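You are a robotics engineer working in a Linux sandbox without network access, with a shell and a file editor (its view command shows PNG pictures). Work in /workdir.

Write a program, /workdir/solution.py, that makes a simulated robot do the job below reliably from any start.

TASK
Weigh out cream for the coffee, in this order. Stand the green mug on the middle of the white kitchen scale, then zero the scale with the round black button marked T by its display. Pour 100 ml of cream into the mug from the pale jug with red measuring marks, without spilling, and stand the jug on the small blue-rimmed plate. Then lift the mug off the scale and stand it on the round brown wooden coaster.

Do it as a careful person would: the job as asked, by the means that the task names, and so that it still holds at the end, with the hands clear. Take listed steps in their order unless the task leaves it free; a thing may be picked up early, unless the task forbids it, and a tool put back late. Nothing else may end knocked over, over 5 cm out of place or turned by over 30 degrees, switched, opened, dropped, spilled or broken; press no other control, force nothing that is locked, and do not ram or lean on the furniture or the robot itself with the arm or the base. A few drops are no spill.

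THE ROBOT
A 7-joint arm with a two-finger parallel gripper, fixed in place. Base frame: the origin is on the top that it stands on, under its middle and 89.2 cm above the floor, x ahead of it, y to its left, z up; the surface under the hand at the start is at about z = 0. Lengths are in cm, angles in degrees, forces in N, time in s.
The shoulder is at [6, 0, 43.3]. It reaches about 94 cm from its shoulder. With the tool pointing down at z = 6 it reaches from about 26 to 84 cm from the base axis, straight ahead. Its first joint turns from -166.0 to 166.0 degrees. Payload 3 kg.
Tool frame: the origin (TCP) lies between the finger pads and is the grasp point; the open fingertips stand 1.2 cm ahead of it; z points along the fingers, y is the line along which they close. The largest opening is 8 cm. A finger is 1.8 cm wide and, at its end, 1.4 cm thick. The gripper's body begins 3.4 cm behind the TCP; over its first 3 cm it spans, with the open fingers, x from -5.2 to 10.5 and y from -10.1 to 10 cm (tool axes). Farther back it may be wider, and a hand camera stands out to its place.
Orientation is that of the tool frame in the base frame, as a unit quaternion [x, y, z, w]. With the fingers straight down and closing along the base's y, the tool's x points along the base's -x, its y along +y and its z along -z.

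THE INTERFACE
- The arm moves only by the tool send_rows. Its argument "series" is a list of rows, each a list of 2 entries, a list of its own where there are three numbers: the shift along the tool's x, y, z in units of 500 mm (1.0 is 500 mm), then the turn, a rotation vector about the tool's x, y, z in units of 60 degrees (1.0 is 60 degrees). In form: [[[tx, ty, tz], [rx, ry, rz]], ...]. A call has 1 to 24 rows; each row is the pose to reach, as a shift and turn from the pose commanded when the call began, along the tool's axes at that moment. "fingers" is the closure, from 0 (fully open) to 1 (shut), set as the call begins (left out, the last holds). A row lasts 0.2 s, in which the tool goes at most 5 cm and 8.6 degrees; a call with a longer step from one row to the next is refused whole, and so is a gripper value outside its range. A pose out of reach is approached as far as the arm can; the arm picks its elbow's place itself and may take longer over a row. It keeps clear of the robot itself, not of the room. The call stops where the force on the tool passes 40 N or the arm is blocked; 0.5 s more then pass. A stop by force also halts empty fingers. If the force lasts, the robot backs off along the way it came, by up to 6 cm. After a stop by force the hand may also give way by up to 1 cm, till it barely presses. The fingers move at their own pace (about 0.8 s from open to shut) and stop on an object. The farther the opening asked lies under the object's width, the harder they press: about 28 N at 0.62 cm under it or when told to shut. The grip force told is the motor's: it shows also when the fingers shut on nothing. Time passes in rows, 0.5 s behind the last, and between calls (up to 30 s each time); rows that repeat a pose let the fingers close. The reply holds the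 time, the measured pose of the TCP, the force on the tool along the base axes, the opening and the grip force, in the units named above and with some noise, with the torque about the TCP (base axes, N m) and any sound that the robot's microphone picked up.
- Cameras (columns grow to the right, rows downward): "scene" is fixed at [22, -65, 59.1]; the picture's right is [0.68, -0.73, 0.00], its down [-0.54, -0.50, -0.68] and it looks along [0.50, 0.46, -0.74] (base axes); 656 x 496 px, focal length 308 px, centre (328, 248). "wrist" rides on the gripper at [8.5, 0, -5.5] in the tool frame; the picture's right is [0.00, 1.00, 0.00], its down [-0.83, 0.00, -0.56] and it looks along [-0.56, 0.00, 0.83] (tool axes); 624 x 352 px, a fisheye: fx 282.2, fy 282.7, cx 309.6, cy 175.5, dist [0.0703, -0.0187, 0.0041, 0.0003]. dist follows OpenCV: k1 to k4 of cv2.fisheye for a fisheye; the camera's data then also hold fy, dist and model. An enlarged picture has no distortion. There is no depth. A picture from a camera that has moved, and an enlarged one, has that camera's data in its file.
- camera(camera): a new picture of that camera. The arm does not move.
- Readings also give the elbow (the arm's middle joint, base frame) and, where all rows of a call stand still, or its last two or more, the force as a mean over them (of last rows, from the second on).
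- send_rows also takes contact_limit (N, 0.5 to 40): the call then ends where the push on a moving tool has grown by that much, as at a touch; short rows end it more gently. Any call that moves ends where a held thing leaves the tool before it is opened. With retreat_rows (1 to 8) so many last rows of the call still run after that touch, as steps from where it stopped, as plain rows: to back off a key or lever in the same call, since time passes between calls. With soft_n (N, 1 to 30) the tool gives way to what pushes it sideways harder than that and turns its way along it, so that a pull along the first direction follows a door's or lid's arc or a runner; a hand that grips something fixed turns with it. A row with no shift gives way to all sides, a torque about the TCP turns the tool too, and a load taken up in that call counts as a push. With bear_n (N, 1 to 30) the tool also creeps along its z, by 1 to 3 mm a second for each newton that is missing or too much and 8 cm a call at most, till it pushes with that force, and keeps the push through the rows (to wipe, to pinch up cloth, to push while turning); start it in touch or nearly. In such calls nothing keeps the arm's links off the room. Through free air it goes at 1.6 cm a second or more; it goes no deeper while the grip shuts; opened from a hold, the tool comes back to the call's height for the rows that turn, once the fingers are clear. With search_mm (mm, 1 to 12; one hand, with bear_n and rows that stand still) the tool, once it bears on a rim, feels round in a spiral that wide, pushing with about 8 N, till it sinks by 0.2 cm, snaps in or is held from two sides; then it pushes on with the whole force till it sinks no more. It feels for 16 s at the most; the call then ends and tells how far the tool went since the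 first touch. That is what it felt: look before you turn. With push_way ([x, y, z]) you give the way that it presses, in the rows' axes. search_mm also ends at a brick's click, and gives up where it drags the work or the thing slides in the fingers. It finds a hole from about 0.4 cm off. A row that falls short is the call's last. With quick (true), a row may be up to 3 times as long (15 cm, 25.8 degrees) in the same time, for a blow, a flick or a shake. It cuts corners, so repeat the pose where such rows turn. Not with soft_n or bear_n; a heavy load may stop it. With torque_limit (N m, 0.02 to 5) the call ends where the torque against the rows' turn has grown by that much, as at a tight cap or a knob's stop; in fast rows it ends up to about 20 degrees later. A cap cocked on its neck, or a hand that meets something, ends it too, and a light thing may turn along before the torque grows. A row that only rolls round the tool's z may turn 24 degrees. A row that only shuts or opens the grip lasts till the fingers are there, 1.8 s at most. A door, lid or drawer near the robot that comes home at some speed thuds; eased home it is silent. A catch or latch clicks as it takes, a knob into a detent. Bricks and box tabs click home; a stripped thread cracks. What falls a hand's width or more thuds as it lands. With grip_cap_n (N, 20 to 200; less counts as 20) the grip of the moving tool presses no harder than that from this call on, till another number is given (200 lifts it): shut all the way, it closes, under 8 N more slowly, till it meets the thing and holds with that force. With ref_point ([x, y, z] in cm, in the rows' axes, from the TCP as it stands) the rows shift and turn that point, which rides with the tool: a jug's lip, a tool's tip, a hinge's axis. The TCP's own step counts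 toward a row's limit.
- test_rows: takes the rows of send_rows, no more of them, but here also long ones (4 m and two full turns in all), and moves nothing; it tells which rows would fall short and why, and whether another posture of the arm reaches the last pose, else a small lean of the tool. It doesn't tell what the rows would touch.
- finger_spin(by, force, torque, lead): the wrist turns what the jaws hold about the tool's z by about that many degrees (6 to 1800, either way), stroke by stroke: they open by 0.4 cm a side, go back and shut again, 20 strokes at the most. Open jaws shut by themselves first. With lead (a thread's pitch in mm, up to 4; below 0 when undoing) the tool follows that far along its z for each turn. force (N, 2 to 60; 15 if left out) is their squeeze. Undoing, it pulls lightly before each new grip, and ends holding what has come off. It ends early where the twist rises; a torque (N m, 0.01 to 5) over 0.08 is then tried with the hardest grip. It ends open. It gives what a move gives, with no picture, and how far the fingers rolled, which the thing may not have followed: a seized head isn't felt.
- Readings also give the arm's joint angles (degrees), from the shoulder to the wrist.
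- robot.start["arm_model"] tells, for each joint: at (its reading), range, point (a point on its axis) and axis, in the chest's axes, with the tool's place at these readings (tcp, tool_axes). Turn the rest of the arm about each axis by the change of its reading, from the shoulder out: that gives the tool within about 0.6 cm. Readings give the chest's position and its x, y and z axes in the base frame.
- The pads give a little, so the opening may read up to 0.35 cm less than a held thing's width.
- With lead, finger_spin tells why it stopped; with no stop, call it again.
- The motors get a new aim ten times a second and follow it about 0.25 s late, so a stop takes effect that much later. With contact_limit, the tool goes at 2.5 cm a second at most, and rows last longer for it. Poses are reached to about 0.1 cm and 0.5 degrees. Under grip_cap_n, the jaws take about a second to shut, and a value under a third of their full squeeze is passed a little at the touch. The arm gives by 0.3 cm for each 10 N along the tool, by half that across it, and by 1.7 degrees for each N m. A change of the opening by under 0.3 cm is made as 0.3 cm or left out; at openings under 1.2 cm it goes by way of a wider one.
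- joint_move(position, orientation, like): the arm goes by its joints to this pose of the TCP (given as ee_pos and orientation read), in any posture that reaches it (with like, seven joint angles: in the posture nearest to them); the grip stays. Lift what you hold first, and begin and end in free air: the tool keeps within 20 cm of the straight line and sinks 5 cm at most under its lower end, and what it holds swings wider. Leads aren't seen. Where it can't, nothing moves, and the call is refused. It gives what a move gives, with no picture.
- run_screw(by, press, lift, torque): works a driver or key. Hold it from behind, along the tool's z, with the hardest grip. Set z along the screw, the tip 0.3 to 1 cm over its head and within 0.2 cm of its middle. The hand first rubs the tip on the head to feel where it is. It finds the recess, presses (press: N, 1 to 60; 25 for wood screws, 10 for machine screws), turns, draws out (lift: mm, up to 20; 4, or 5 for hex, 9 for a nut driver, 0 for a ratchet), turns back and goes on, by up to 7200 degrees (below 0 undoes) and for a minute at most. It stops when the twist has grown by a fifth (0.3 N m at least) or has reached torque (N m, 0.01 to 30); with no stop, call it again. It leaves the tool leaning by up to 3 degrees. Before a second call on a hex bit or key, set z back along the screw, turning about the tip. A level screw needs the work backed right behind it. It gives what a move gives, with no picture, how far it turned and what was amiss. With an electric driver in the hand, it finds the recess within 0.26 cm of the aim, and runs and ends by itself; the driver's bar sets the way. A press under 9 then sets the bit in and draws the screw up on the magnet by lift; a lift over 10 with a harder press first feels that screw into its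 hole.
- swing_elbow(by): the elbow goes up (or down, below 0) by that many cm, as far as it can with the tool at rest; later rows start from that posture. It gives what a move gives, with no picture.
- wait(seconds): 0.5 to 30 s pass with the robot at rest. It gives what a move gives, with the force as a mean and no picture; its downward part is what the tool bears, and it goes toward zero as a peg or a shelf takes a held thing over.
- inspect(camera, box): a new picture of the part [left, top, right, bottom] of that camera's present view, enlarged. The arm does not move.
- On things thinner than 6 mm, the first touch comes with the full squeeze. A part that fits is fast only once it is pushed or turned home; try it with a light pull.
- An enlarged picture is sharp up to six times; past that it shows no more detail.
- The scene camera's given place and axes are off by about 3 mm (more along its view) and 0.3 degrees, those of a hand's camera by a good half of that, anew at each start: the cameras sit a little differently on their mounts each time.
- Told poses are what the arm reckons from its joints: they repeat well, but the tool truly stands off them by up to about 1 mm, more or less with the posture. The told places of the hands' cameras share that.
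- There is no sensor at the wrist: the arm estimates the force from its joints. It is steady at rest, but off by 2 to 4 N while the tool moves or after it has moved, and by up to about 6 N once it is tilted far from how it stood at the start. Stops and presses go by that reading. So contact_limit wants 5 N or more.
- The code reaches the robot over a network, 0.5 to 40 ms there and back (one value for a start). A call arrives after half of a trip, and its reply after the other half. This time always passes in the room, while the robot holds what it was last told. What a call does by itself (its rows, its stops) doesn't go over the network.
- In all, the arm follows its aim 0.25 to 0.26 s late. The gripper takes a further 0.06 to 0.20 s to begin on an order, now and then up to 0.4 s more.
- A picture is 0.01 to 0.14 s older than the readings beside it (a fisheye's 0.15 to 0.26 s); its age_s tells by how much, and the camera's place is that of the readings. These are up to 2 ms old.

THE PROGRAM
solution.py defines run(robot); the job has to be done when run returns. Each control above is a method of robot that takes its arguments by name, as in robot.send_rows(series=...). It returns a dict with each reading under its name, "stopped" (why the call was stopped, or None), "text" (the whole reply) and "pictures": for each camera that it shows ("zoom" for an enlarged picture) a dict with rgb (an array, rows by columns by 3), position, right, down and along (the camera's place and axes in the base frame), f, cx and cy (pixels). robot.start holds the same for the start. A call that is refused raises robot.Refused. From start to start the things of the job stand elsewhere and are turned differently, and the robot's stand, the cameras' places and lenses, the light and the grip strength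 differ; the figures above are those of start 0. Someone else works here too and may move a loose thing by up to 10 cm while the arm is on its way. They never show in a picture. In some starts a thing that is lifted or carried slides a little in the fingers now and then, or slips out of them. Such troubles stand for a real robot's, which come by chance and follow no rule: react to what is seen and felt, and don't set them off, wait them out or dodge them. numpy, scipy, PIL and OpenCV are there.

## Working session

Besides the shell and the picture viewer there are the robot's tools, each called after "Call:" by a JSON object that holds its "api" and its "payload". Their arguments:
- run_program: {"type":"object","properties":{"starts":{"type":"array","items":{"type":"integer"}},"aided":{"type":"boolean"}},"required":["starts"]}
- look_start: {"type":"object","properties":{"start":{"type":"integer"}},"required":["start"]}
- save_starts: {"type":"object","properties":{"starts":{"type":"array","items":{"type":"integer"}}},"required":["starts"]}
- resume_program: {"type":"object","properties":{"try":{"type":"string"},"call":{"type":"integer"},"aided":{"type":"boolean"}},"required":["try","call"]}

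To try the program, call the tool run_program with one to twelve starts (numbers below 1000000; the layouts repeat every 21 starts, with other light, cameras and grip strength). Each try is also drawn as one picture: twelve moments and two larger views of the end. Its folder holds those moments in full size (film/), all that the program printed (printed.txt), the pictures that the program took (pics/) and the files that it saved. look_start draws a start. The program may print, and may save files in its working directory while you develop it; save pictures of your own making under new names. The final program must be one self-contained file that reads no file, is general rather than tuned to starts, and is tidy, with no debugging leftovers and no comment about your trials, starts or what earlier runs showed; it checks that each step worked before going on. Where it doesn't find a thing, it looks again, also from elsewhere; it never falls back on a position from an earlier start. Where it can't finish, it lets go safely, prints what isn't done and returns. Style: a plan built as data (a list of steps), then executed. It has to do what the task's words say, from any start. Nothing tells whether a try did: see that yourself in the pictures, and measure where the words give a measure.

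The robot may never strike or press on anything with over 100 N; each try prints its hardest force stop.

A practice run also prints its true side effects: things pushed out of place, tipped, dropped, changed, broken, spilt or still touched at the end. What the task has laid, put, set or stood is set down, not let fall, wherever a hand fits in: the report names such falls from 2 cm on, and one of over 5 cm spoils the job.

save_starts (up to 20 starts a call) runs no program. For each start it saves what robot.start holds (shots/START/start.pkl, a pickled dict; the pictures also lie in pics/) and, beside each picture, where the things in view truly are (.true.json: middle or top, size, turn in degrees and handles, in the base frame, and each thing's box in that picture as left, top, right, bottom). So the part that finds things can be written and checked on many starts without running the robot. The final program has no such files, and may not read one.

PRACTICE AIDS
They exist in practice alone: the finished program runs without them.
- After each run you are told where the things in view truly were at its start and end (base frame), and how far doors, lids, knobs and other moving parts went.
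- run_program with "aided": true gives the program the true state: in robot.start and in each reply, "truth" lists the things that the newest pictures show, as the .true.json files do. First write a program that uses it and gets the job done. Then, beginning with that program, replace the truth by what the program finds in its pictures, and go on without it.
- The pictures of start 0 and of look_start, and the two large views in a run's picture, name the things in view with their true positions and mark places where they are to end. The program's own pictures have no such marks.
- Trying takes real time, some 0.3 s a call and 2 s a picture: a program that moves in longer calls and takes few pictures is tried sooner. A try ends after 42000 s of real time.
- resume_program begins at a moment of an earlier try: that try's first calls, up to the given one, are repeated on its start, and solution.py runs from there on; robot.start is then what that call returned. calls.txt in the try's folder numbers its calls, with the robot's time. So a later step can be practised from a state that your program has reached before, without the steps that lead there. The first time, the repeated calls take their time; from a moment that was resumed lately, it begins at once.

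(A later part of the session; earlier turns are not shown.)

```bash
cd /workdir && cat src/e_job.py
```

```text
# ---------------------------------------------------------------------------------------------
# Skills
# ---------------------------------------------------------------------------------------------

FAIR_FIT, GOOD_FIT, SURE_FIT = 0.28, 0.45, 0.55
ANY_THING = (0, 0, 0, 200, 200, 0, 0, 13.0)         # where something not yet found may stand
CELLS = np.array([(x, y, 0.0) for x in range(-25, 101, 25) for y in range(-100, 101, 25) if np.hypot(x, y) < 110])
LOOKOUTS = 52 * heading(rad([0, 45, -45, 90, -90]))
NEAREST = {"scale": 1.4, "plate": 2.5, "coaster": 1.3}      # how far off the middle a vessel may stand
MOST_SAG = 1.5
ATTEMPTS = 7


@dataclass
class Hold(Frame):
    """A vessel in the fingers."""
    name: str
    handle: float           # the handle's bearing in the frame
    way_back: np.ndarray    # the keys from where it was lifted to, down to where it stood
    sag: float = 0.0        # how far it has sunk in the fingers; the frame has sunk with it


class Job:
    def __init__(self, robot):
        self.arm, self.things, self.hold = Arm(robot), {}, None
        self.planner = Planner(self.arm.model, self.things)
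        self.scene_shift = np.zeros(3)      # corrects the scene camera's place
        self.casts = {camera: np.zeros(3, np.float32) for camera in ("scene", "wrist")}
        self.doubted = set()                # things that have to be found anew
        self.mouth = None                   # the middle of the mug's rim, as the jug is aimed
        self.grams = 0                      # of cream in the mug
        self.failures = 0                   # in the step at hand

    # -- Looking ------------------------------------------------------------------------------

    def picture(self, camera):
        picture = self.arm.picture(camera)
        picture.cast = self.casts[camera]
        if camera == "scene":
            picture.eye = picture.eye + self.scene_shift
        return picture

    def held_pose(self):
        axes = self.arm.axes @ self.hold.grip.T
        return self.arm.p - axes @ self.hold.offset, axes

    def standing(self, *without):
        return [thing for name, thing in self.things.items()
                if name not in without and not (self.hold and self.hold.name == name)]

    def showing(self, name, pictures):
        """The pictures, with whatever else may hide this thing marked."""
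        pieces = [piece for other in self.standing(name, *self.doubted)
                  for piece in placed_pieces(other.name, other.at, turn_z(other.yaw))]
        if self.hold and self.hold.name != name:
            at, axes = self.held_pose()
            pieces += placed_pieces(self.hold.name, at, axes @ turn_z(self.hold.handle))
        return [picture.behind(pieces) for picture in pictures]

    def taken(self, name, height):
        """The room that is not free for this thing at this height."""
        bodies = [prisms(other)[0] for other in self.standing(name, *self.doubted)] + STAND
        overhang = [(*STAND_PLATE[:6], 0.0, 10.0)] if name in VESSELS else []
        return [body for body in bodies if body[6] <= height + 0.5 < body[7]] + overhang

    def below(self, at):
        """The point under this one on which a vessel would stand."""
        under = [base for base in self.standing(*VESSELS) if prism_distance(at * [1, 1, 0], prisms(base)) < 0.1]
        return np.append(at[:2], under[0].top[2] if under else 0.0)

    def spot(self, name, pictures, near):
        """The thing's best fit within 12 cm of a place; a vessel may stand on something there."""
        bases = [base for base in self.standing(*VESSELS) if apart(base.at, near) < FOOTPRINT[base.name] + 10]
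        fits = [refine(pictures, best_near(pictures, name, np.append(near[:2], z), self.taken(name, z)))
                for z in [0.0] + [base.top[2] for base in bases if name in VESSELS]]
        if name in self.things and apart(self.things[name].at, near) < 12:
            fits.append(refine(pictures, self.things[name]))
        if name in VESSELS:
            fits = [fit for fit in fits if abs(self.below(fit.at)[2] - fit.at[2]) < 0.1] or fits
        return max(fits, key=lambda fit: fit.score)

    def travel(self, options):
        unknown = [ANY_THING] if self.doubted or len(self.things) < len(FOOTPRINT) else []
        return self.arm.travel(options, self.planner.obstacles() + unknown)

    def view(self, points, distances=(34, 42, 50)):
        """Take the wrist camera over the points. Returns whether the arm gets there."""
        try:
            self.travel(self.planner.views(points, distances, self.arm.q))
        except NoWay:
            return False
        return True

    def remoteness(self, at):
        """How far a place is from the things found so far, which are likely to stand together."""
        return min((apart(at, thing.at) for thing in self.things.values()), default=0.0)

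    def guesses(self, name, pictures):
        """Places within reach where the thing seems to be, likeliest first."""
        pictures = self.showing(name, pictures)
        fits = [best_near(pictures, name, cell, self.taken(name, 0)) for cell in CELLS]
        merit = [fit.score - 0.008 * max(self.remoteness(fit.at) - 30, 0) for fit in fits]
        return [fits[i].at for i in np.argsort(merit)[::-1] if merit[i] > 0.38 and apart(fits[i].at, SHOULDER) < 95]

    def look_closely(self, name, at, pictures):
        """Fit the thing in a picture from close above. Returns whether it is there."""
        height = VESSELS[name].height if name in VESSELS else 2.0
        if not self.view(at + ring(FOOTPRINT[name], height + 0.5)[::6]):
            return False
        pictures.append(self.picture("wrist"))
        shown = self.showing(name, pictures[-1:])
        fit = self.spot(name, shown, at)
        expected = name in self.things and apart(fit.at, self.things[name].at) < 1.5
        if fit.score < (FAIR_FIT if expected else GOOD_FIT):
            return False
        self.things[name] = facing(shown[0], fit, self.things[name].yaw if expected else None)
        self.doubted.discard(name)
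        return True

    def find(self, name, pictures=None):
        """Find a thing anew: where it was, then where the pictures suggest, then from other places."""
        pictures, tried = pictures or [], []
        if name in self.things:
            if self.look_closely(name, self.things[name].at, pictures):
                return self.things[name]
            pictures.append(self.picture("scene"))
        for lookout in [None, *sorted(LOOKOUTS, key=self.remoteness)]:
            if lookout is not None and self.view(lookout[None], (55, 48)):
                pictures += [self.picture("scene"), self.picture("wrist")]
            for recent in (pictures[-8:], pictures[-1:]):
                fresh = [at for at in self.guesses(name, recent) if all(apart(at, old) > 6 for old in tried)]
                tried += fresh[:1]
                if fresh and self.look_closely(name, fresh[0], pictures):
                    return self.things[name]
        raise Hopeless(f"the {name} is not to be seen standing anywhere")

    def glance(self, wrist=None):
        """Without moving, see whether anyone has moved a thing. Returns the wrist picture."""
        pictures = [wrist or self.picture("wrist"), self.picture("scene")]
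        for old in self.standing(*self.doubted):
            shown = self.showing(old.name, pictures)
            still = refine(shown, old, 0.15)
            moved = self.spot(old.name, shown, old.at) if still.score < SURE_FIT + 0.1 else still
            if moved.score > max(SURE_FIT, still.score + 0.2) and apart(moved.at, old.at) > 1.5:
                print(f"The {old.name} has been moved.")
                self.things[old.name] = facing(shown[0], moved) if old.name in VESSELS else replace(
                    moved, yaw=old.yaw + wrap(2 * (moved.yaw - old.yaw)) / 2)
        return pictures[0]

    def pinpoint(self, name, wrist):
        """Make sure by the wrist camera that a thing is where it is thought to be, and correct its place."""
        fit = refine(self.showing(name, [wrist]), self.things[name], 0.15)
        # A thing that is mostly hidden scores about 0; when that keeps happening, it has to do.
        if fit.score < (FAIR_FIT if self.failures < 3 else -0.1):
            self.doubted.add(name)
            raise Trouble(f"the {name} is no longer where it was")
        if fit.score > GOOD_FIT:
            self.things[name] = fit

    def reading(self):
        """The grams on the display as seen from where the arm is, or None."""
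        scale = self.things["scale"]
        for camera in ("wrist", "scene"):
            picture = self.arm.close_up(camera, scale.point(DISPLAY + ring(0.1, 0, (4.0, 2.2))))
            if picture:
                picture.eye = picture.eye + (self.scene_shift if camera == "scene" else 0)
                grams = read_display(self.showing("scale", [picture])[0], scale)
                if grams is not None:
                    return grams
        return None

    def read_from_above(self):
        grams = self.reading()
        for distances in [(30, 38), (44, 52)]:
            marks = self.things["scale"].point(DISPLAY + ring(0.1, 0.5, DISPLAY_HALF)[::6])
            if grams is None and self.view(marks, distances):
                self.pinpoint("scale", self.picture("wrist"))
                grams = self.reading()
        if grams is None:
            self.doubted.add("scale")
            raise Trouble("the display cannot be read")
        return grams

    def off_middle(self, name, base):
        return apart(self.things[name].at, self.spot_on(base, name))

    # -- Handling -----------------------------------------------------------------------------

    def holding(self):
        """The one option that the arm is in now."""
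        hold, q = self.hold, self.arm.q[None]
        return Options(q, np.zeros(1), hold.offset[None], hold.grip[None], np.array([hold.handle]),
                       np.zeros(1, int), q, [key(hold.key[:3], hold.key[3])[None, None]])

    def check_grip(self, firm=False):
        """Make sure that the vessel is still held (firmly, if asked), and see how it hangs. Returns the picture."""
        hold = self.hold
        if not self.arm.pinches_wall:
            raise Trouble(f"the {hold.name} is not in the fingers")
        wrist = self.picture("wrist")
        at, axes = self.held_pose()
        sunk = sag(wrist, hold.name, at + hold.sag * axes[:, 2], axes, hold.offset - hold.sag * UP)
        if sunk > hold.sag + 0.9:
            more = sunk - hold.sag
            hold.key, hold.offset, hold.sag = raised(hold.key, -more), hold.offset + more * UP, sunk
        if firm and hold.sag > MOST_SAG and self.failures < ATTEMPTS - 3:
            raise Trouble(f"the {hold.name} has slid down in the fingers")
        return wrist

    def pick_up(self, name, onward):
        """Pinch the vessel's wall in a way that suits what is to come, and lift it. Returns a wrist picture."""
        planned_for, vessel = self.things[name], VESSELS[name]
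        plans = self.planner.picks(name, onward, 0.5 * max(self.failures - 1, 0))
        self.arm.fingers(AJAR)
        plan, frame = self.travel(plans.best(12, 1))
        for height in (vessel.pinch_depth + FINGERTIP + 1.8, 0.0):
            self.pinpoint(name, self.picture("wrist"))
            shift = np.append(self.things[name].at - planned_for.at, [0, 0])
            goal = raised(plan.paths[1][0, -1] + shift, height)
            if np.linalg.norm(shift) > 1.2 or self.arm.glide(frame, goal, 2.5 if height else 0.8, contact_limit=8):
                self.doubted.add(name)
                raise Trouble(f"the {name} is not where the fingers were to meet it")
        self.arm.fingers(SHUT)
        lift = plan.paths[2][0] + shift
        self.hold = Hold(frame.key, frame.offset, frame.grip, name, plan.handle[0], lift[::-1])
        if not self.arm.pinches_wall:
            raise Trouble(f"the fingers did not get the {name}'s wall")
        self.arm.follow(self.hold, lift[1:], 1.0)
        return self.check_grip(firm=True)

    def carry(self, plans):
        """Follow the cheapest of the plans that the robot agrees to, up to its first stop. Returns that plan."""
        plans = plans.best(14)
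        for i in range(len(plans)):
            if self.arm.can_follow(self.hold, np.vstack([path[i, 1:] for path in plans.paths[1:3]])):
                keys = plans.paths[1][i]
                keys = keys[np.append(True, np.abs(np.diff(keys, axis=0)).max(1) > 0.02)]
                legs = unit(np.diff(keys, axis=0))
                corner = (legs * np.roll(legs, -1, 0)).sum(1) < 0.999      # legs in line are run as one
                corner[-1:] = True
                self.arm.follow(self.hold, keys[1:][corner])
                return plans[[i]]
        raise NoWay(f"there is no way on with the {self.hold.name} held like this")

    def lower(self, keys):
        """Bring the vessel down along the keys till it stands, let go and draw the fingers out."""
        arm, hold, floor = self.arm, self.hold, keys[-1]
        arm.follow(hold, keys[:-1], 0.8)
        arm.glide(hold, raised(floor, np.clip(hold.key[2] - floor[2], 0.0, 1.2)), 0.6, contact_limit=6)
        for _ in range(3):          # a vessel that hangs askew touches with an edge first
            before = hold.key[2]
            touched = arm.feel(hold, raised(floor, -0.8 - hold.sag), 5)
            if not touched or hold.key[2] < floor[2] - hold.sag + 0.2 or hold.key[2] > before - 0.1:
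                break
        if not touched or hold.key[2] > floor[2] + 2.2:
            raise Trouble(f"the {hold.name} did not come to stand where it should")
        arm.fingers(AJAR)
        self.things[hold.name], self.hold = Thing(hold.name, floor[:3], hold.key[3] + hold.handle), None
        arm.follow(hold, [raised(hold.key, 3.5)], 1.2)
        arm.follow(hold, [raised(floor, APPROACH - hold.sag)])

    def spot_on(self, base, name):
        """The middle of the base, or as near to it as the robot's stand lets the vessel come."""
        spot = self.things[base].top
        out = way_out(spot, VESSELS[name])
        return spot + unit(out) * max(0.0, np.linalg.norm(out) - 1.5)

    def set_downs(self, options, name, base):
        def yaw_cost(handle):
            """On the scale the handle should point away from the display."""
            return 2 * ramp(np.abs(wrap(handle - self.things["scale"].yaw - np.pi / 2)), rad(45), rad(130))

        return self.planner.set_downs(options, name, self.spot_on(base, name), yaw_cost if base == "scale" else None)

    def put_back(self):
        """Stand the held vessel where it came from, or on a free spot between there and other things."""
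        hold = self.hold
        if hold.key[4] > rad(3) and hold.name == "jug":
            self.tip(0.0)
        elif hold.key[4] > rad(3):
            self.arm.follow(hold, [key(hold.key[:3], hold.key[3])], 1.5)
        self.check_grip()
        if apart(hold.key[:3], hold.way_back[0, :3]) < 2.0 and abs(hold.key[3] - hold.way_back[0, 3]) < 0.1:
            return self.lower(hold.way_back[1:])
        origin = hold.way_back[-1, :3]
        spots = [(origin + t * (other.at - origin)) * [1, 1, 0] for t in (0.3, 0.5, 0.7) for other in self.standing()]
        for spot in [origin] + spots:
            neighbours = [body for body in self.planner.obstacles(hold.name) if body[7] > spot[2] + 0.5]
            if prism_distance(spot + 0.3 * UP, neighbours + STAND) > VESSELS[hold.name].girth + 0.3:
                with contextlib.suppress(NoWay):
                    plan = self.carry(self.planner.set_downs(self.holding(), hold.name, spot))
                    return self.lower(plan.paths[2][0, 1:])
        raise NoWay(f"there is no free spot for the {hold.name}")

    def let_go(self):
        """Get back to empty fingers in free air, with nothing let fall."""
        arm, hold = self.arm, self.hold
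        arm.wait(1.5)
        if hold:
            self.doubted.add(hold.name)
            if arm.pinches_wall:
                return self.put_back()
            self.things[hold.name], self.hold = replace(self.things[hold.name], at=self.below(hold.key[:3])), None
        arm.fingers(AJAR)
        frame = Frame(key(arm.p, 0.0), np.zeros(3), arm.axes)
        arm.glide(frame, raised(frame.key, max(0.0, 22 - arm.p[2])), 1.5, contact_limit=15)

    def right_mug(self):
        """See whether the mug has fallen on its side. If so, pick it up and stand it on the scale."""
        arm, near, bases = self.arm, self.things["mug"].at, self.standing(*VESSELS)
        if not self.view(near + ring(FOOTPRINT["mug"], VESSELS["mug"].height + 0.5)[::6]):
            return
        pictures = self.showing("mug", [self.picture("wrist")])
        lying, score = best_lying(pictures, near, bases)
        if score < max(SURE_FIT, self.spot("mug", pictures, near).score + 0.05):
            return
        if self.grams:
            raise Hopeless("the mug has fallen over and the cream is spilled")
        print("The mug lies on its side.")
        self.things["mug"], keys = Thing("mug", self.below(lying[:3])), lying_grasp(lying)
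        handle = handle_bearing(pictures[0], "mug", keys[2, :3], key_axes(lying))
        plans = self.set_downs(self.planner.rightings(lying, handle), "mug", "scale")
        arm.fingers(WIDE)
        plan, frame = self.travel(plans.best(12, 1))
        arm.follow(frame, keys[1:2], 1.5)
        closer, score = refine_lying(pictures + self.showing("mug", [self.picture("wrist")]), lying, bases)
        if score < GOOD_FIT or apart(closer, lying) > 1.2:
            raise Trouble("the lying mug is no longer where it was")
        _, before, at, lifted = lying_grasp(closer)
        blocked = arm.glide(frame, before, 0.8) or arm.glide(frame, at, 0.8, contact_limit=8)
        if not blocked:
            arm.fingers(SHUT)
        if blocked or not arm.pinches_wall:
            arm.fingers(WIDE)
            arm.follow(frame, [before], 0.8)
            raise Trouble("the fingers did not get the lying mug's wall")
        upright = plan.paths[2][0, -1]
        pan = key(self.things["scale"].top, upright[3])
        self.hold = Hold(frame.key, frame.offset, frame.grip, "mug", handle, np.array([raised(pan, 2.5), pan]))
        arm.follow(self.hold, [lifted, upright], 1.2)
        swung = swing(self.picture("wrist"), "mug", *self.held_pose(), arm.p, arm.axes)
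        self.hold.grip = self.hold.grip @ turn_y(-swung)
        arm.follow(self.hold, [upright], 1.2)
        self.stand("mug", "scale")

    def recover(self):
        self.let_go()
        self.glance()
        for name in FOOTPRINT:
            if name == "mug" and name in self.doubted:
                self.right_mug()
            if name in self.doubted:
                self.find(name)

    def give_up(self):
        """Leave things as safely as can be: at worst, stand the vessel right below where it is."""
            self.let_go()
        if self.hold:
                self.lower([key(self.below(self.hold.key[:3]), self.hold.key[3])])

    # -- Steps --------------------------------------------------------------------------------

    def survey(self):
        """Find the scale, set the cameras right by it, and find the rest."""
        pictures = [self.picture("scene"), self.picture("wrist")]
        scale = self.find("scale", pictures)
        self.casts["wrist"][:] = colour_cast(self.showing("scale", pictures[-1:]), scale)
        pictures.append(self.picture("scene"))
        scenes = [picture for picture in pictures if picture.fisheye is None]
        self.casts["scene"][:] = colour_cast(self.showing("scale", scenes), scale)
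        seen = refine(scenes, scale)
        if seen.score > GOOD_FIT:
            self.scene_shift = self.scene_shift + scale.at - seen.at
            for picture in scenes:
                picture.eye = picture.eye + scale.at - seen.at
        for name in ("plate", "mug", "coaster", "jug"):
            if name not in self.things:
                self.find(name, pictures)

    def stand(self, name, base):
        if self.hold:
            wrist = self.check_grip()
        elif self.off_middle(name, base) <= NEAREST[base]:
            return
        else:
            wrist = self.pick_up(name, lambda options: self.set_downs(options, name, base))
        self.glance(wrist)
        for _ in range(4):
            plan = self.carry(self.set_downs(self.holding(), name, base))
            wrist = self.glance(self.check_grip())
            if apart(self.hold.key[:3], self.things[base].top) < 6:
                self.pinpoint(base, wrist)
            error = (self.spot_on(base, name) - plan.end[0, :3])[:2]
            if np.linalg.norm(error) < 1.0:
                break
        else:
            raise Trouble(f"the {base} does not stay in one place")
        self.lower(plan.paths[2][0, 1:] + [*error, 0, 0, 0])
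        self.find(name)
        if self.off_middle(name, base) > NEAREST[base]:
            raise Trouble(f"the {name} stands {self.off_middle(name, base):.1f} cm off the middle of the {base}")

    def zero_scale(self):
        self.stand("mug", "scale")
        self.arm.fingers(SHUT)
        for force in (6, 12, 20, 30):
            aim = self.things["scale"].point(BUTTON)
            _, frame = self.travel(self.planner.presses(aim, self.arm.q))
            self.pinpoint("scale", self.glance())
            button = key(self.things["scale"].point(BUTTON), *frame.key[3:])
            if apart(button[:3], aim) > 1.0 or self.off_middle("mug", "scale") > NEAREST["scale"] + 0.7:
                self.doubted |= {"scale", "mug"}
                raise Trouble("the scale or the mug is no longer where it was")
            self.arm.follow(frame, [raised(button, 5)])
            if self.arm.glide(frame, raised(button, 0.5), 1.0, contact_limit=8):
                raise Trouble("the fingers met something on their way to the button")
            self.arm.feel(frame, raised(button, -0.35 - 0.035 * force), force)
            self.arm.follow(frame, [raised(button, 17)])
            self.arm.wait(1.0)
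            if abs(self.read_from_above()) <= 1:
                return
        raise Trouble("the display does not go to zero")

    def pours(self, options):
        return self.set_downs(self.planner.pours(options).best(200, 3 if len(options) > 1 else None), "jug", "plate")

    def check_mug(self, wrist):
        """Make sure that the mug is still on the scale, under the place that the jug is aimed at."""
        self.glance(wrist)
        self.pinpoint("scale", wrist)
        self.pinpoint("mug", wrist)
        if apart(self.things["mug"].at, self.mouth) > 1.2:
            self.doubted.add("mug")
            raise Trouble("the mug is no longer where it was")

    def pour(self):
        if self.off_middle("mug", "scale") > NEAREST["scale"] + 0.7:
            self.stand("mug", "scale")
            if not self.grams:
                self.zero_scale()
        if self.grams < TARGET_GRAMS - TOLERANCE_GRAMS:
            self.mouth = self.things["mug"].at + VESSELS["mug"].height * UP
            self.glance(self.pick_up("jug", self.pours))
            self.carry(self.pours(self.holding()))
            self.check_mug(self.check_grip(firm=True))
            self.tip(TILT_WATCH)
            self.check_mug(self.picture("wrist"))
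            self.meter_out()
            self.tip(0.0)
        print(f"The scale shows {self.grams} g of cream.")

    def tip(self, tilt, pace=2.5):
        """Turn the jug to this tilt, with its lip kept on the planned track."""
        yaw, now = self.hold.key[3:]
        knots = [k for k in rad([15, 30, 42, 54]) if min(now, tilt) + 0.05 < k < max(now, tilt) - 0.05]
        tilts = np.array(sorted(knots, reverse=bool(tilt < now)) + [tilt])
        self.arm.follow(self.hold, pour_key(self.mouth, yaw + 0 * tilts, tilts), pace)

    def meter_out(self):
        """Tip the jug little by little, ever more slowly as the display nears the target."""
        tilt, then, blind, resting = TILT_WATCH, None, 0, False
        for _ in range(150):
            grams = self.reading()
            if grams is None:
                blind += 1
                if blind > 8:
                    self.planner.blind_spots.append(self.arm.eye)
                    raise Trouble("the display cannot be read while pouring")
                tilt += rad(2.0 if then is None and blind < 5 else -2.5)
            elif not (-15 < grams - self.grams < 60 and self.arm.pinches_wall):
                self.tip(tilt - rad(10), 3.2)
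                self.doubted.add("mug")
                raise Trouble("the mug or the jug has left its place")
            else:
                rate = 0.0 if then is None else max(grams - self.grams, 0) / (self.arm.time - then)
                self.grams, missing = grams, TARGET_GRAMS - grams
                if missing <= 2 and (resting or then is None):
                    return
                then = self.arm.time
                if resting:
                    tilt, resting = tilt + rad(10), False
                elif missing <= 1.1 * rate + 0.3:
                    tilt, resting = tilt - rad(10), True
                else:
                    # The flow in g/s is about the square of the degrees by which the jug is past brimming.
                    wanted = np.clip(missing / 5, 1.7, 8)
                    tilt += rad(np.clip(0.8 * (np.sqrt(wanted) - np.sqrt(rate)) + 0.11 * min(wanted, rate), -1.5, 2.5))
            if tilt > rad(85):
                raise Hopeless("the jug is empty")
            self.tip(tilt, 3.2 if resting else 2.5)
            if resting:
                self.arm.wait(0.5)
        raise Trouble("the cream does not run")

    def check_all(self):
        self.glance()
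        self.stand("jug", "plate")
        self.stand("mug", "coaster")
        if abs(self.grams - TARGET_GRAMS) > TOLERANCE_GRAMS:
            raise Hopeless(f"the mug holds {self.grams} g of cream")


# ---------------------------------------------------------------------------------------------
# The plan
# ---------------------------------------------------------------------------------------------

PLAN = [
    ("find the things", Job.survey, ()),
    ("stand the mug on the middle of the scale", Job.stand, ("mug", "scale")),
    ("zero the scale", Job.zero_scale, ()),
    ("pour 100 ml of cream into the mug", Job.pour, ()),
    ("stand the jug on the plate", Job.stand, ("jug", "plate")),
    ("stand the mug on the coaster", Job.stand, ("mug", "coaster")),
    ("see that all is as it should be", Job.check_all, ()),
]


def carry_out(job, words, skill, arguments):
    """Do one step of the plan, starting it over after a mishap. Returns whether it got done."""
    for failures in range(ATTEMPTS):
        job.failures = failures
        try:
            if failures:
                job.recover()
            skill(job, *arguments)
            return True
        except Exception as trouble:        # whatever goes wrong, a held vessel must still be put down
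            print(f"Trying to {words}: {trouble}.")
            if isinstance(trouble, Hopeless):
                break
    return False


def run(robot):
    job = Job(robot)
    for number, step in enumerate(PLAN):
        if not carry_out(job, *step):
            job.give_up()
            print("Not done: " + "; ".join(words for words, _, _ in PLAN[number:]) + ".")
            return
        print(f"Done: {step[0]}.")
```

```bash
cd /workdir && cat src/c_plan.py
```

```text
# ---------------------------------------------------------------------------------------------
# The arm's model: kinematics and clearance, for many postures at once
# ---------------------------------------------------------------------------------------------

SHOULDER = np.array([6.0, 0.0, 43.3])
CAMERA_IN_TOOL = np.array([8.5, 0.0, -5.5])
CAMERA_AXES = np.array([[0, 1, 0], [-0.82605, 0, -0.5636], [-0.5636, 0, 0.82605]]).T
FINGERTIP = 1.2

# Obstacles are upright prisms: x, y, yaw, half length, half width, rounding, bottom, top.
STAND_PLATE = (-2.5, 4.0, 0, 17.5, 17.0, 0, 7.0, 10.0)
STAND = [STAND_PLATE, (0, 0, 0, 0, 0, 10.0, 0, 7.0), (6, 0, 0, 0, 0, 7.2, 10.0, 37.0),
         (-2, 0, 0, 4.5, 5.5, 3.0, 10.0, 22.0), (-17, 17, 0, 0, 0, 4.0, 10.0, 150.0)]

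# Balls that fill the hand (tool frame: x, y, z, radius): fingers, body, camera, wrist.
HAND_BALLS = np.array(
    [(0, s * 2.0, 0.3, 1.0) for s in (-1, 1)] + [(0, s * 2.9, -2.0, 1.2) for s in (-1, 1)]
    + [(0, y, -5.2, 2.3) for y in np.linspace(-8.4, 8.4, 7)]
    + [(0, y, -8.8, 2.9) for y in np.linspace(-7.8, 7.8, 5)]
    + [(-4.0, 0, -6.3, 2.6), (9.2, 0, -6.6, 2.1), (5.6, 0, -8.5, 1.5)]
    + [(0, -6.0, -13.0, 3.8), (0, 0, -14.0, 5.0), (0, 0, -19.0, 5.0), (0, 0, -23.0, 5.2)])
# Balls on the links: joint whose point they start from, (joint, cm along its axis) twice, radius.
FOREARM_BALLS = [(4, (4, 0), (5, 0), 5.6), (4, (4, 0), (5, 8), 4.8), (4, (4, -9), (5, 7.5), 4.0),
                 (4, (4, -18), (5, 4), 5.0), (4, (4, -27), (5, 0), 6.0)]
ELBOW_BALLS = [(3, (3, 4.5), (3, 0), 6.5), (3, (3, -4.5), (3, 0), 6.5)]
UPPER_ARM_BALLS = [(1, (1, 6.3), (2, 0), 6.5), (1, (1, -6.3), (2, 0), 6.5),
                   (1, (2, 11), (2, 0), 6.3), (1, (2, 21), (2, 0), 6.0), (1, (1, -3), (0, -8), 6.8)]


def prisms(thing):
    """The obstacles that a thing makes; for a vessel the handle comes last."""
    x, y, z = thing.at
    if thing.name == "scale":
        return [(x, y, thing.yaw, *SCALE_HALF, 0, 0, SCALE_TOP + 0.2)]
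    if thing.name in DISCS:
        radius, height = DISCS[thing.name][-1]
        return [(x, y, 0, 0, 0, radius, 0, height)]
    v = VESSELS[thing.name]
    hx, hy, _ = thing.point([6.2, 0, 0])
    return [(x, y, 0, 0, 0, v.girth, z, z + 0.6 * v.height), (x, y, 0, 0, 0, v.rim, z, z + v.height),
            (hx, hy, thing.yaw, 1.8, 0, HANDLE_RADIUS, z + 2.5, z + v.handle[0][1] + HANDLE_RADIUS)]


def prism_distance(points, obstacles, flat=0.0):
    """From each point (widened to a level disc of radius flat) to the nearest obstacle."""
    x, y, z = (points[..., i].astype(np.float32) for i in range(3))
    nearest = np.full(x.shape, 1e3, np.float32)
    flat = np.asarray(flat, np.float32)
    for ox, oy, yaw, length, width, rounding, bottom, top in np.asarray(obstacles, np.float32):
        dx, dy = x - ox, y - oy
        if length or width:
            c, s = np.cos(yaw), np.sin(yaw)
            dx, dy = (np.maximum(np.abs(c * dx + s * dy) - length, 0),
                      np.maximum(np.abs(c * dy - s * dx) - width, 0))
        side = np.maximum(np.sqrt(dx * dx + dy * dy) - rounding - flat, 0)
        height = np.maximum(np.maximum(bottom - z, z - top), 0)
        np.minimum(nearest, side * side + height * height, out=nearest)
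    return np.sqrt(nearest)


def shortage(margin, least, ample):
    """The cost of a margin: nothing where it is ample, infinite where it is under the least."""
    lack = ramp(margin, ample, least)
    return np.where(margin < least, np.inf, lack ** 2 + 2 * lack ** 8)


class ArmModel:
    def __init__(self, start):
        model, chest = start["arm_model"], np.array(start["chest axes"]).T
        origin = np.array(start["chest position"])
        self.rest = rad(model["at"])
        self.low, self.high = rad(model["range"]).T
        self.points = np.array(model["point"]) @ chest.T + origin
        self.axes = unit(np.array(model["axis"]) @ chest.T)
        self.tcp = chest @ model["tcp"] + origin
        self.tool = Rotation.from_matrix(chest @ np.array(model["tool_axes"]).T).as_matrix()
        self.cross = np.array([np.cross(np.eye(3), a) for a in self.axes])

    def forward(self, q):
        """Tool position and axes, and each joint's point and axis."""
        n = len(q)
        turn, shift = np.tile(np.eye(3), (n, 1, 1)), np.zeros((n, 3))
        points, axes = np.empty((n, 7, 3)), np.empty((n, 7, 3))
        sine, versine = np.sin(q - self.rest), 1 - np.cos(q - self.rest)
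        for i, k in enumerate(self.cross):
            flat = turn.reshape(-1, 3)
            points[:, i] = (flat @ self.points[i]).reshape(n, 3) + shift
            axes[:, i] = (flat @ self.axes[i]).reshape(n, 3)
            turn = (turn + sine[:, i, None, None] * (flat @ k).reshape(n, 3, 3)
                    + versine[:, i, None, None] * (flat @ k @ k).reshape(n, 3, 3))
            shift = points[:, i] - turn @ self.points[i]
        return turn @ self.tcp + shift, turn @ self.tool, points, axes

    def reach(self, q, p, axes, rounds):
        """Move the joints as little as possible to the pose, as the arm itself does in rows."""
        for round_ in range(rounds + 1):
            state = now, now_axes, points, joint_axes = self.forward(q)
            twist = 0.5 * np.cross(now_axes, axes, axis=-2).sum(-1)
            error = np.concatenate([(p - now) / 30, twist], 1)
            if round_ == rounds:
                aligned = (now_axes * axes).sum((1, 2)) > 2
                return q, np.where(aligned, 30 * np.linalg.norm(error, axis=1), np.inf), state
            jacobian = np.concatenate([np.cross(joint_axes, now[:, None] - points) / 30, joint_axes], 2)
            gram = inverse(jacobian) @ jacobian + 1e-4 * np.eye(6)
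            step = (jacobian @ np.linalg.solve(gram, error[..., None]))[..., 0]
            step *= np.minimum(1, 0.4 / np.maximum(np.abs(step).max(1, keepdims=True), 1e-9))
            q = np.clip(q + step, self.low, self.high)

    def solve(self, p, axes, swivel):
        """Elbow-up postures for the poses, with the elbow swung aside by about swivel."""
        azimuth = bearing(p - 15 * axes[..., 2] - SHOULDER)
        roll = wrap(azimuth - bearing(axes[..., 1]) + np.pi / 2 + rad(45)) - rad(45)
        q = np.tile(rad([0.0, 25, 0, 120, 0, 50, 0]), (len(p), 1))
        q[:, 0], q[:, 2], q[:, 6] = azimuth - 0.8 * swivel, swivel, roll
        return self.reach(np.clip(q, self.low, self.high), p, axes, 25)

    @staticmethod
    def link_balls(state, table):
        _, _, points, axes = state
        centres = [points[:, j] + s * axes[:, a] + t * axes[:, b] for j, (a, s), (b, t), _ in table]
        return np.stack(centres, 1), np.array([row[-1] for row in table])

    def outer_balls(self, state):
        """Hand and forearm."""
        hand = state[0][:, None] + HAND_BALLS[:, :3] @ inverse(state[1])
        forearm, radii = self.link_balls(state, FOREARM_BALLS)
        return np.concatenate([hand, forearm], 1), np.concatenate([HAND_BALLS[:, 3], radii])

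    def all_balls(self, state):
        parts = [self.outer_balls(state), self.link_balls(state, ELBOW_BALLS + UPPER_ARM_BALLS)]
        return np.concatenate([c for c, _ in parts], 1), np.concatenate([r for _, r in parts])

    def cost(self, q, state, obstacles, least=0.6, ample=3.0):
        """How near each posture comes to the joints' ends, to the robot itself and to things."""
        ends = np.minimum(q - self.low, self.high - q)
        cost = shortage(ends, rad(2), rad(14)).sum(1) + shortage(q[:, 3], rad(31), rad(50))
        cost += ramp(q[:, 5], rad(18), rad(0))          # with the wrist stretched out its two rolls run wild
        centres, radii = self.outer_balls(state)
        inner, inner_radii = self.link_balls(state, UPPER_ARM_BALLS)
        square = ((centres ** 2).sum(2)[:, :, None] + (inner ** 2).sum(2)[:, None]
                  - 2 * centres @ inverse(inner))
        own = (np.sqrt(square[:, :-1]) - radii[:-1, None] - inner_radii).min((1, 2))
        own = np.minimum(own, (prism_distance(centres, STAND) - radii).min(1))
        elbow, elbow_radii = self.link_balls(state, ELBOW_BALLS)
        own = np.minimum(own, (prism_distance(elbow, STAND) - elbow_radii).min(1))
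        things = np.minimum(prism_distance(centres, obstacles), centres[..., 2]) - radii
        return cost + shortage(own, 1.5, 5.0) + shortage(things.min(1), least, ample)

    def transit(self, start, goal, obstacles):
        """Postures through which the joints can go from start to goal in free air, or None."""
        middle = (start + goal) / 2
        raised = middle - rad([0, 25, 0, 10, 0, 0, 0])
        spread = np.random.default_rng(0).normal(size=(150, 7)) * rad([15, 15, 15, 15, 20, 20, 5])
        vias = np.clip(np.vstack([middle, raised, raised + spread]), self.low + 0.1, self.high - 0.1)
        t = np.linspace(0, 1, 13)[1:, None, None]
        q = np.concatenate([start + t * (vias - start), vias + t[:-1] * (goal - vias)]).reshape(-1, 7)
        cost = self.cost(q, self.forward(q), obstacles, 1.5, 7.0).reshape(-1, len(vias))
        cost = cost.mean(0) + 0.4 * np.linalg.norm(vias - middle, axis=1)
        best = np.argmin(cost)
        if not np.isfinite(cost[best]):
            return None
        corners = [start, goal] if best == 0 else [start, vias[best], goal]
        return [q for a, b in zip(corners, corners[1:]) for q in self.hops(a, b)]

    def hops(self, a, b):
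        """Cut a joint move into pieces in which the tool neither bulges nor sags much."""
        t = np.linspace(0, 1, 9)[:, None]
        p = self.forward(a + t * (b - a))[0]
        bulge = np.linalg.norm(p - (p[0] + t * (p[-1] - p[0])), axis=1).max()
        if bulge < 12 and p[:, 2].min() > min(p[0, 2], p[-1, 2]) - 2.5:
            return [b]
        return self.hops(a, (a + b) / 2) + self.hops((a + b) / 2, b)


# ---------------------------------------------------------------------------------------------
# Planning
#
# A path is a list of keys for a frame that rides with the tool. For a held vessel that frame
# stands in the middle of its foot; if it was picked up standing, x points away from the fingers.
# ---------------------------------------------------------------------------------------------

APPROACH = 9.0              # the fingers come down on a wall from this far above
DOWN = np.diag([-1.0, 1.0, -1.0])
CARRY_LOW, CARRY_HIGH = 4.6, 15.0
TILT_WATCH = rad(30)        # from this tilt of the jug on, the display is watched


def tool_pose(keys, offset, grip):
    axes = key_axes(keys)
    return keys[..., :3] + apply(axes, offset), axes @ grip


def wall_grip(vessel, lean, side):
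    """The tool's place and axes in the vessel's frame: pads on the wall, leaning along it."""
    upright = turn_z(side * np.pi / 2) @ DOWN
    grip = turn_y(-vessel.flare) @ upright @ turn_y(lean)
    room = 3.4 * np.cos(lean) - 1.9 * np.abs(np.sin(lean)) - 0.4        # under the hand's body
    depth = np.minimum(vessel.pinch_depth, room)
    return np.stack([np.full_like(lean, -vessel.pinch_radius), 0 * lean, vessel.height - depth], -1), grip


def pour_key(mouth, yaw, tilt):
    """The jug's key at this tilt: its lip over the mug's mouth, its wall just clear of the rim."""
    mug, jug = VESSELS["mug"], VESSELS["jug"]
    short = np.interp(tilt, rad([0, 15, 30, 42]), [6.6, 3.8, 1.2, 0.2])
    above = (0.9 + (mug.rim - short) * np.cos(tilt)) / np.sin(np.maximum(tilt, TILT_WATCH))
    above = np.where(tilt < TILT_WATCH, np.interp(tilt, rad([0, 30]), [5.0, 6.56]), np.maximum(above, 2.9))
    lip = mouth - short[..., None] * heading(yaw) + above[..., None] * UP
    return key(lip - apply(turn_z(yaw) @ turn_y(tilt), np.array([jug.rim, 0, jug.height])), yaw, tilt)


def lying_grasp(lying):
    """Keys for a lying mug's frame: high before its mouth, before it, at it, and lifted."""
    axis = key(key_axes(lying)[:, 2], 0.0)
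    foot = lying - BELLY * axis
    return np.array([raised(foot + 4.5 * axis, 14), foot + 4.5 * axis, foot, raised(foot, 2.5)])


def way_out(at, vessel):
    """The level shift that lets a vessel rise past the edge of the robot's stand."""
    x, y, _, length, width = STAND_PLATE[:5]
    away = at[:2] - np.clip(at[:2], [x - length, y - width], [x + length, y + width])
    return np.append(unit(away) * max(0.0, vessel.girth + 1.5 - np.linalg.norm(away)), 0)


def load_discs(vessel):
    """Level discs (x, y, z, disc radius, thickness) that fill a vessel; its handle along x."""
    radii, heights = np.array(vessel.profile).T
    body = [(0, 0, z, np.interp(z, heights, radii), 0) for z in np.linspace(0, vessel.height, 9)]
    return np.array(body + [(r, 0, z, 0, HANDLE_RADIUS + 0.2) for r, z in vessel.handle[1:5]])


@dataclass
class Options:
    """Many candidate ways at once, each simulated up to the same stage."""
    q: np.ndarray           # the posture reached
    cost: np.ndarray
    offset: np.ndarray      # the tool's place in the riding frame
    grip: np.ndarray        # the tool's axes in the riding frame
    handle: np.ndarray      # the handle's bearing in the riding frame
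    family: np.ndarray      # options with the same grasp share this number
    first_q: np.ndarray     # the posture in which the first path begins
    paths: list             # per stage, the keys of every option

    def __len__(self):
        return len(self.cost)

    def __getitem__(self, index):
        fields = {name: value[index] for name, value in vars(self).items() if name != "paths"}
        return Options(paths=[path[index] for path in self.paths], **fields)

    @property
    def end(self):
        return self.paths[-1][:, -1]

    def times(self, *choices):
        """Every option with every combination of the choices."""
        index, *values = combinations(np.arange(len(self)), *choices)
        return (self[index], *values)

    def best(self, count, per_family=None):
        order = np.argsort(self.cost)
        if per_family:
            rank = np.zeros(len(self), int)
            for family in np.unique(self.family):
                members = order[self.family[order] == family]
                rank[members] = np.arange(len(members))
            order = order[rank[order] < per_family]
        return self[order[:count]]


class Planner:
    def __init__(self, model, things):
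        self.model, self.things = model, things
        self.blind_spots = []       # places of the wrist camera from which the display could not be read
        self.random = np.random.default_rng(0)

    def obstacles(self, *without):
        return [p for name, thing in self.things.items() if name not in without for p in prisms(thing)]

    def begin(self, keys, offset, grip, handle, cost):
        """Options for all postures that reach these keys."""
        n = len(keys)
        offset, grip, handle = np.broadcast_to(offset, (n, 3)), np.broadcast_to(grip, (n, 3, 3)), handle + np.zeros(n)
        index, swivel = combinations(np.arange(len(keys)), rad([0, -45, 45]))
        q, miss, _ = self.model.solve(*tool_pose(keys[index], offset[index], grip[index]), swivel)
        cost = cost[index] + 0.15 * q[:, 2] ** 2 + 0.1 * q[:, 4] ** 2
        options = Options(q, cost, offset[index], grip[index], handle[index], index, q, [keys[index, None]])
        return options[miss < 0.05]

    def follow(self, options, keys, obstacles, load=None, load_obstacles=(), least=0.6):
        """Simulate the rows along the keys; keep the options that get through."""
        keys = np.stack([options.end] + list(keys), 1)
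        options = replace(options, paths=options.paths + [keys])
        worst = np.zeros(len(options))
        for leg in range(keys.shape[1] - 1):
            if not len(options):
                break
            span = options.paths[-1][:, leg + 1] - options.paths[-1][:, leg]
            steps = np.ceil(np.maximum(np.linalg.norm(span[:, :3], axis=1) / 3.5,
                                       np.abs(span[:, 3:]).max(1) / rad(11)) + 1e-6)
            q = options.q.copy()
            for step in range(1, int(steps.max()) + 1):
                live = np.flatnonzero((steps >= step) & np.isfinite(worst))
                if not len(live):
                    break
                now = options.paths[-1][live, leg] + span[live] * (step / steps[live, None])
                pose = tool_pose(now, options.offset[live], options.grip[live])
                reached, miss, state = self.model.reach(q[live], *pose, 3)
                cost = self.model.cost(reached, state, obstacles, least)
                cost += shortage(rad(35) - np.abs(reached - q[live]).max(1), 0, rad(15))
                if load is not None:
                    cost += self.load_cost(now, options.handle[live], load, load_obstacles)
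                worst[live] = np.maximum(worst[live], np.where(miss < 0.1, cost, np.inf))
                q[live] = reached
            alive = np.isfinite(worst)
            options, worst = replace(options, q=q)[alive], worst[alive]
        return replace(options, cost=options.cost + worst)

    @staticmethod
    def load_cost(keys, handle, discs, obstacles):
        axes = key_axes(keys) @ turn_z(handle)
        centres = keys[:, None, :3] + discs[:, :3] @ inverse(axes)
        stand = (prism_distance(centres, STAND, discs[:, 3]) - discs[:, 4]).min(1)
        things = (prism_distance(centres, obstacles, discs[:, 3]) - discs[:, 4]).min(1)
        return shortage(stand, 0.1, 2.0) + shortage(things, 0.4, 2.0)

    def views(self, points, distances, q):
        """Postures near q from which the wrist camera looks steeply down on the points."""
        yaw, tilt, distance = combinations(rad(np.arange(0, 360, 30)), rad([-12, 0, 10, 20]), distances)
        gaze = np.array([np.sin(rad(26)), 0, -np.cos(rad(26))])
        keys, offset = key(points.mean(0), yaw, tilt), -distance[:, None] * gaze - DOWN @ CAMERA_IN_TOOL
        p, axes = tool_pose(keys, offset, DOWN)
        rays = (p + axes @ CAMERA_IN_TOOL)[:, None] - points
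        sight = points[:, None] + np.geomspace(0.03, 0.9, 14)[:, None] * rays[:, :, None]
        blocked = (prism_distance(sight, STAND + self.obstacles()).min(2) < 0.05).mean(1)
        cost = 3.5 * np.abs(tilt - rad(10)) + 6 * blocked + 0.03 * (distance - distances[0])
        options = self.begin(keys, offset, DOWN, 0.0, cost)
        cost = self.model.cost(options.q, self.model.forward(options.q), self.obstacles(), 4.0, 9.0)
        options = replace(options, cost=options.cost + cost + 0.25 * np.linalg.norm(options.q - q, axis=1))
        return options[np.isfinite(cost)]

    def presses(self, point, q):
        """Ways to bring the shut fingertips down on a point."""
        yaw, tilt = combinations(rad(np.arange(0, 360, 15)), rad([0, 7, -7]))
        options = self.begin(key(point + 17 * UP, yaw, tilt), FINGERTIP * UP, DOWN, 0.0, 8 * np.abs(tilt))
        options = replace(options, cost=options.cost + 0.15 * np.linalg.norm(options.q - q, axis=1))
        return self.follow(options, [raised(options.end, -17)], self.obstacles("scale"))

    def grasps(self, name):
        """Ways to come down on the wall of a standing vessel."""
        thing, vessel = self.things[name], VESSELS[name]
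        # The fingers keep off the handle, and so does the jug's lip, which lies opposite them.
        handles = np.arange(45, 136 if name == "jug" else 181, 15)
        handles = rad(np.concatenate([handles, -handles]) + 180.0)
        leans = rad([0, 12, -12, 24, -24, 33, -33] + ([42, -42] if name == "mug" else []))
        handle, lean, side = combinations(wrap(handles), leans, [-1, 1])
        offset, grip = wall_grip(vessel, lean, side)
        keys = key(thing.at, thing.yaw - handle)
        cost = ((2.5 if name == "jug" else 1.2) * (lean / rad(33)) ** 2 + 0.3 * ramp(np.abs(handle), rad(115), rad(135))
                + (0.3 * ramp(np.abs(handle), rad(65), rad(45)) if name == "jug" else 0))
        options = self.begin(raised(keys, APPROACH), offset, grip, handle, cost)
        return self.follow(options, [raised(options.end, -APPROACH)],
                           self.obstacles(name) + prisms(thing)[-1:], least=0.2)

    def picks(self, name, onward, whim):
        """Ways to pick a vessel up and do what is to come; harder grips count only where they might pay.

        Each grip gets a random cost of up to whim, so that a later attempt can differ from the first.
        """
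        grasps, found = self.grasps(name), []
        grasps = replace(grasps, cost=grasps.cost + whim * self.random.random(len(grasps))).best(len(grasps), 2)
        for first in range(0, len(grasps), 250):
            tier = grasps[first:first + 250]
            if any(plans.cost.min() < tier.cost[0] + 2.0 for plans in found):
                break
            found += filter(len, [onward(self.lift(tier, name))])
        if not found:
            raise NoWay(f"no grip on the {name} lets the arm do the rest")
        return joined(found)

    def rightings(self, lying, handle):
        """Ways to pinch the lying mug's wall at one side of its mouth, and to turn it upright."""
        rounds, leans = np.arange(50, 111, 15), np.array([24, 33, 42, 48, 54])
        round_, lean, side = combinations(rad([*rounds, *-rounds]), rad([*leans, *-leans]), [-1, 1])
        offset, grip = wall_grip(VESSELS["mug"], lean, side)
        cost = 1.2 * (lean / rad(33)) ** 2 + shortage(np.abs(wrap(round_ + np.pi - handle)), rad(45), rad(80))
        keys, obstacles = lying_grasp(lying)[:, None], self.obstacles("mug")
        options = self.begin(np.repeat(keys[0], len(cost), 0), apply(turn_z(round_), offset), turn_z(round_) @ grip,
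                             handle, cost)
        options = options[np.isfinite(options.cost)]
        options = self.follow(options, np.repeat(keys[1:], len(options), 1), obstacles, least=0.2)
        options, turn = options.times(rad(np.arange(-135, 136, 45)))
        options = self.follow(replace(options, cost=options.cost + 0.4 * np.abs(turn)),
                              [key([*lying[:2], CARRY_LOW], lying[3] + turn)], obstacles,
                              load_discs(VESSELS["mug"]), [p for p in obstacles if p[7] > 3] + STAND)
        if not len(options):
            raise NoWay("the hand cannot get at the lying mug's mouth")
        return options.best(200)

    def lift(self, options, name):
        at, start = self.things[name].at, options.end
        out = np.append(way_out(at, VESSELS[name]), [0, 0])
        keys = [raised(start, 1.0), raised(start, 1.0) + out] if out.any() else []
        return self.follow(options, keys + [raised(start + out, max(CARRY_LOW - at[2], 2.0))], self.obstacles(name))

    def carry(self, options, name, goal, yaw):
        """Routes to a point in the air: low and straight if possible, else round or over things."""
        index, height, aside = combinations(np.arange(len(options)), [CARRY_LOW, CARRY_HIGH], [0, -9, 9, -18, 18])
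        detour = 1.5 * (height > CARRY_LOW) + 0.035 * np.abs(aside)
        goal = np.broadcast_to(goal, (len(options), 3))
        done, found = np.zeros(len(options), bool), []
        for price in np.unique(detour):
            pick = (detour == price) & ~done[index]
            if not pick.any():
                continue
            rows, batch = index[pick], options[index[pick]]
            a, b = batch.end, key(goal[rows], yaw[rows])
            level = np.maximum(height[pick], np.minimum(a[:, 2], b[:, 2]))
            a_up, b_up = (raised(k, np.maximum(level - k[:, 2], 0)) for k in (a, b))
            middle = (a_up + b_up) / 2
            middle[:, :3] += aside[pick, None] * heading(bearing(b - a) + np.pi / 2)
            batch = replace(batch, cost=batch.cost + price + 0.12 * np.abs(b - a)[:, 3], family=rows)
            batch = self.follow(batch, [a_up, middle, b_up, b], self.obstacles(name),
                                load_discs(VESSELS[name]), self.obstacles(name))
            done[batch.family[batch.cost < options.cost[batch.family] + price + 1.2]] = True
            found.append(replace(batch, family=options.family[batch.family]))
        return joined(found) if found else options

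    def turned(self, options, at_end):
        """The options with each yaw that leaves the wrist within its range and within reach."""
        options, turn = options.times(rad(np.arange(-300, 301, 15)))
        yaw = options.end[:, 3] + turn
        p, axes = tool_pose(at_end(yaw), options.offset, options.grip)
        swing = wrap(bearing(p - SHOULDER) - bearing(options.end[:, :3] - SHOULDER))
        roll = options.q[:, 6] + swing - turn
        flange = p - 20.7 * axes[..., 2] - SHOULDER
        stretch = np.hypot((flange * axes[..., 2]).sum(1), np.linalg.norm(np.cross(flange, axes[..., 2]), axis=1) - 8.8)
        keep = (roll > self.model.low[6] - 0.3) & (roll < self.model.high[6] + 0.3) & (stretch < 72)
        return options[keep], yaw[keep]

    def set_downs(self, options, name, spot, yaw_cost=None):
        """Ways to carry the vessel over the spot, stand it there and draw the fingers out."""
        out = way_out(spot, VESSELS[name])
        hover = spot + out + max(CARRY_LOW - spot[2], 2.5) * UP
        options, yaw = self.turned(options, lambda yaw: key(spot, yaw))
        if yaw_cost is not None:
            options = replace(options, cost=options.cost + yaw_cost(yaw + options.handle))
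        # Carrying is dear to simulate, so weed out the end poses that no posture suits first.
        q, miss, state = self.model.solve(*tool_pose(key(spot, yaw), options.offset, options.grip), 0.0)
        rough = np.minimum(self.model.cost(q, state, self.obstacles(name)), 4) + 4 * (miss > 0.05)
        order = np.argsort(options.cost + rough + 0.12 * np.abs(yaw - options.end[:, 3]))[:1500]
        options = self.carry(options[order], name, hover, yaw[order])
        down = key(spot, options.end[:, 3])
        keys = [raised(down, 1.0) + np.append(out, [0, 0]), raised(down, 1.0)] if out.any() else []
        options = self.follow(options, keys + [down], self.obstacles(name),
                              load_discs(VESSELS[name])[-4:], [p for p in self.obstacles(name) if p[7] > 3] + STAND)
        return self.follow(options, [raised(options.end, APPROACH)], self.obstacles(name))

    def pours(self, options):
        """Ways to bring the jug beside the mug and tip it, with the display in view."""
        mug = self.things["mug"]
        mouth = mug.at + VESSELS["mug"].height * UP
        options, yaw = self.turned(options, lambda yaw: pour_key(mouth, yaw, 0 * yaw + rad(30)))
        hidden = sum(weight * ~self.wrist_sees_display(pour_key(mouth, yaw, 0 * yaw + rad(tilt)), options)
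                     for tilt, weight in ((32, 1.5), (44, 2.5), (54, 3.0), (64, 3.0), (74, 1.0)))
        over_handle = ramp(np.abs(wrap(yaw + np.pi - mug.yaw)), rad(60), rad(35))
        options = replace(options, cost=options.cost + hidden + 6 * over_handle)
        order = np.argsort(options.cost + 0.12 * np.abs(yaw - options.end[:, 3]))[:1500]
        options, yaw = options[order], yaw[order]
        options = self.carry(options, "jug", pour_key(mouth, yaw, 0 * yaw)[:, :3], yaw)
        yaw = options.end[:, 3]
        tilts = rad([15, 30, 42, 54, 65, 76, 65, 54, 42, 30, 15, 0])
        return self.follow(options, [pour_key(mouth, yaw, 0 * yaw + tilt) for tilt in tilts], self.obstacles("jug"),
                           load_discs(VESSELS["jug"])[-4:], self.obstacles("jug"), least=0.0)

    def wrist_sees_display(self, keys, options):
        """Whether the whole display shows past the mug and the held jug."""
        p, axes = tool_pose(keys, options.offset, options.grip)
        eye = p + axes @ CAMERA_IN_TOOL
        marks = np.array([(x, y, 0) for x in (-3.2, 0, 3.2) for y in (-1.4, 1.4)])
        rays = self.things["scale"].point(DISPLAY + marks) - eye[:, None]
        local = rays @ (axes @ CAMERA_AXES)
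        off_axis = np.arctan2(np.linalg.norm(local[..., :2], axis=2), local[..., 2])
        seen = (np.abs(unit(local[..., :2])) * off_axis[..., None] < rad([56, 32])).all((1, 2))
        for spot in self.blind_spots:
            seen &= np.linalg.norm(eye - spot, axis=1) > 6
        rows = np.flatnonzero(seen)
        along = np.concatenate([eye[rows, None] + t * rays[rows] for t in np.linspace(0.06, 0.95, 30)], 1)
        in_jug = (along - keys[rows, None, :3]) @ (key_axes(keys[rows]) @ turn_z(options.handle[rows]))
        seen[rows] = ((prism_distance(in_jug, prisms(Thing("jug", np.zeros(3)))[1:]).min(1) > 0.7)
                      & (prism_distance(along, prisms(self.things["mug"])).min(1) > 0.4))
        return seen


def joined(parts):
    fields = {name: np.concatenate([vars(part)[name] for part in parts]) for name in vars(parts[0]) if name != "paths"}
    return Options(paths=[np.concatenate(stage) for stage in zip(*(part.paths for part in parts))], **fields)
```

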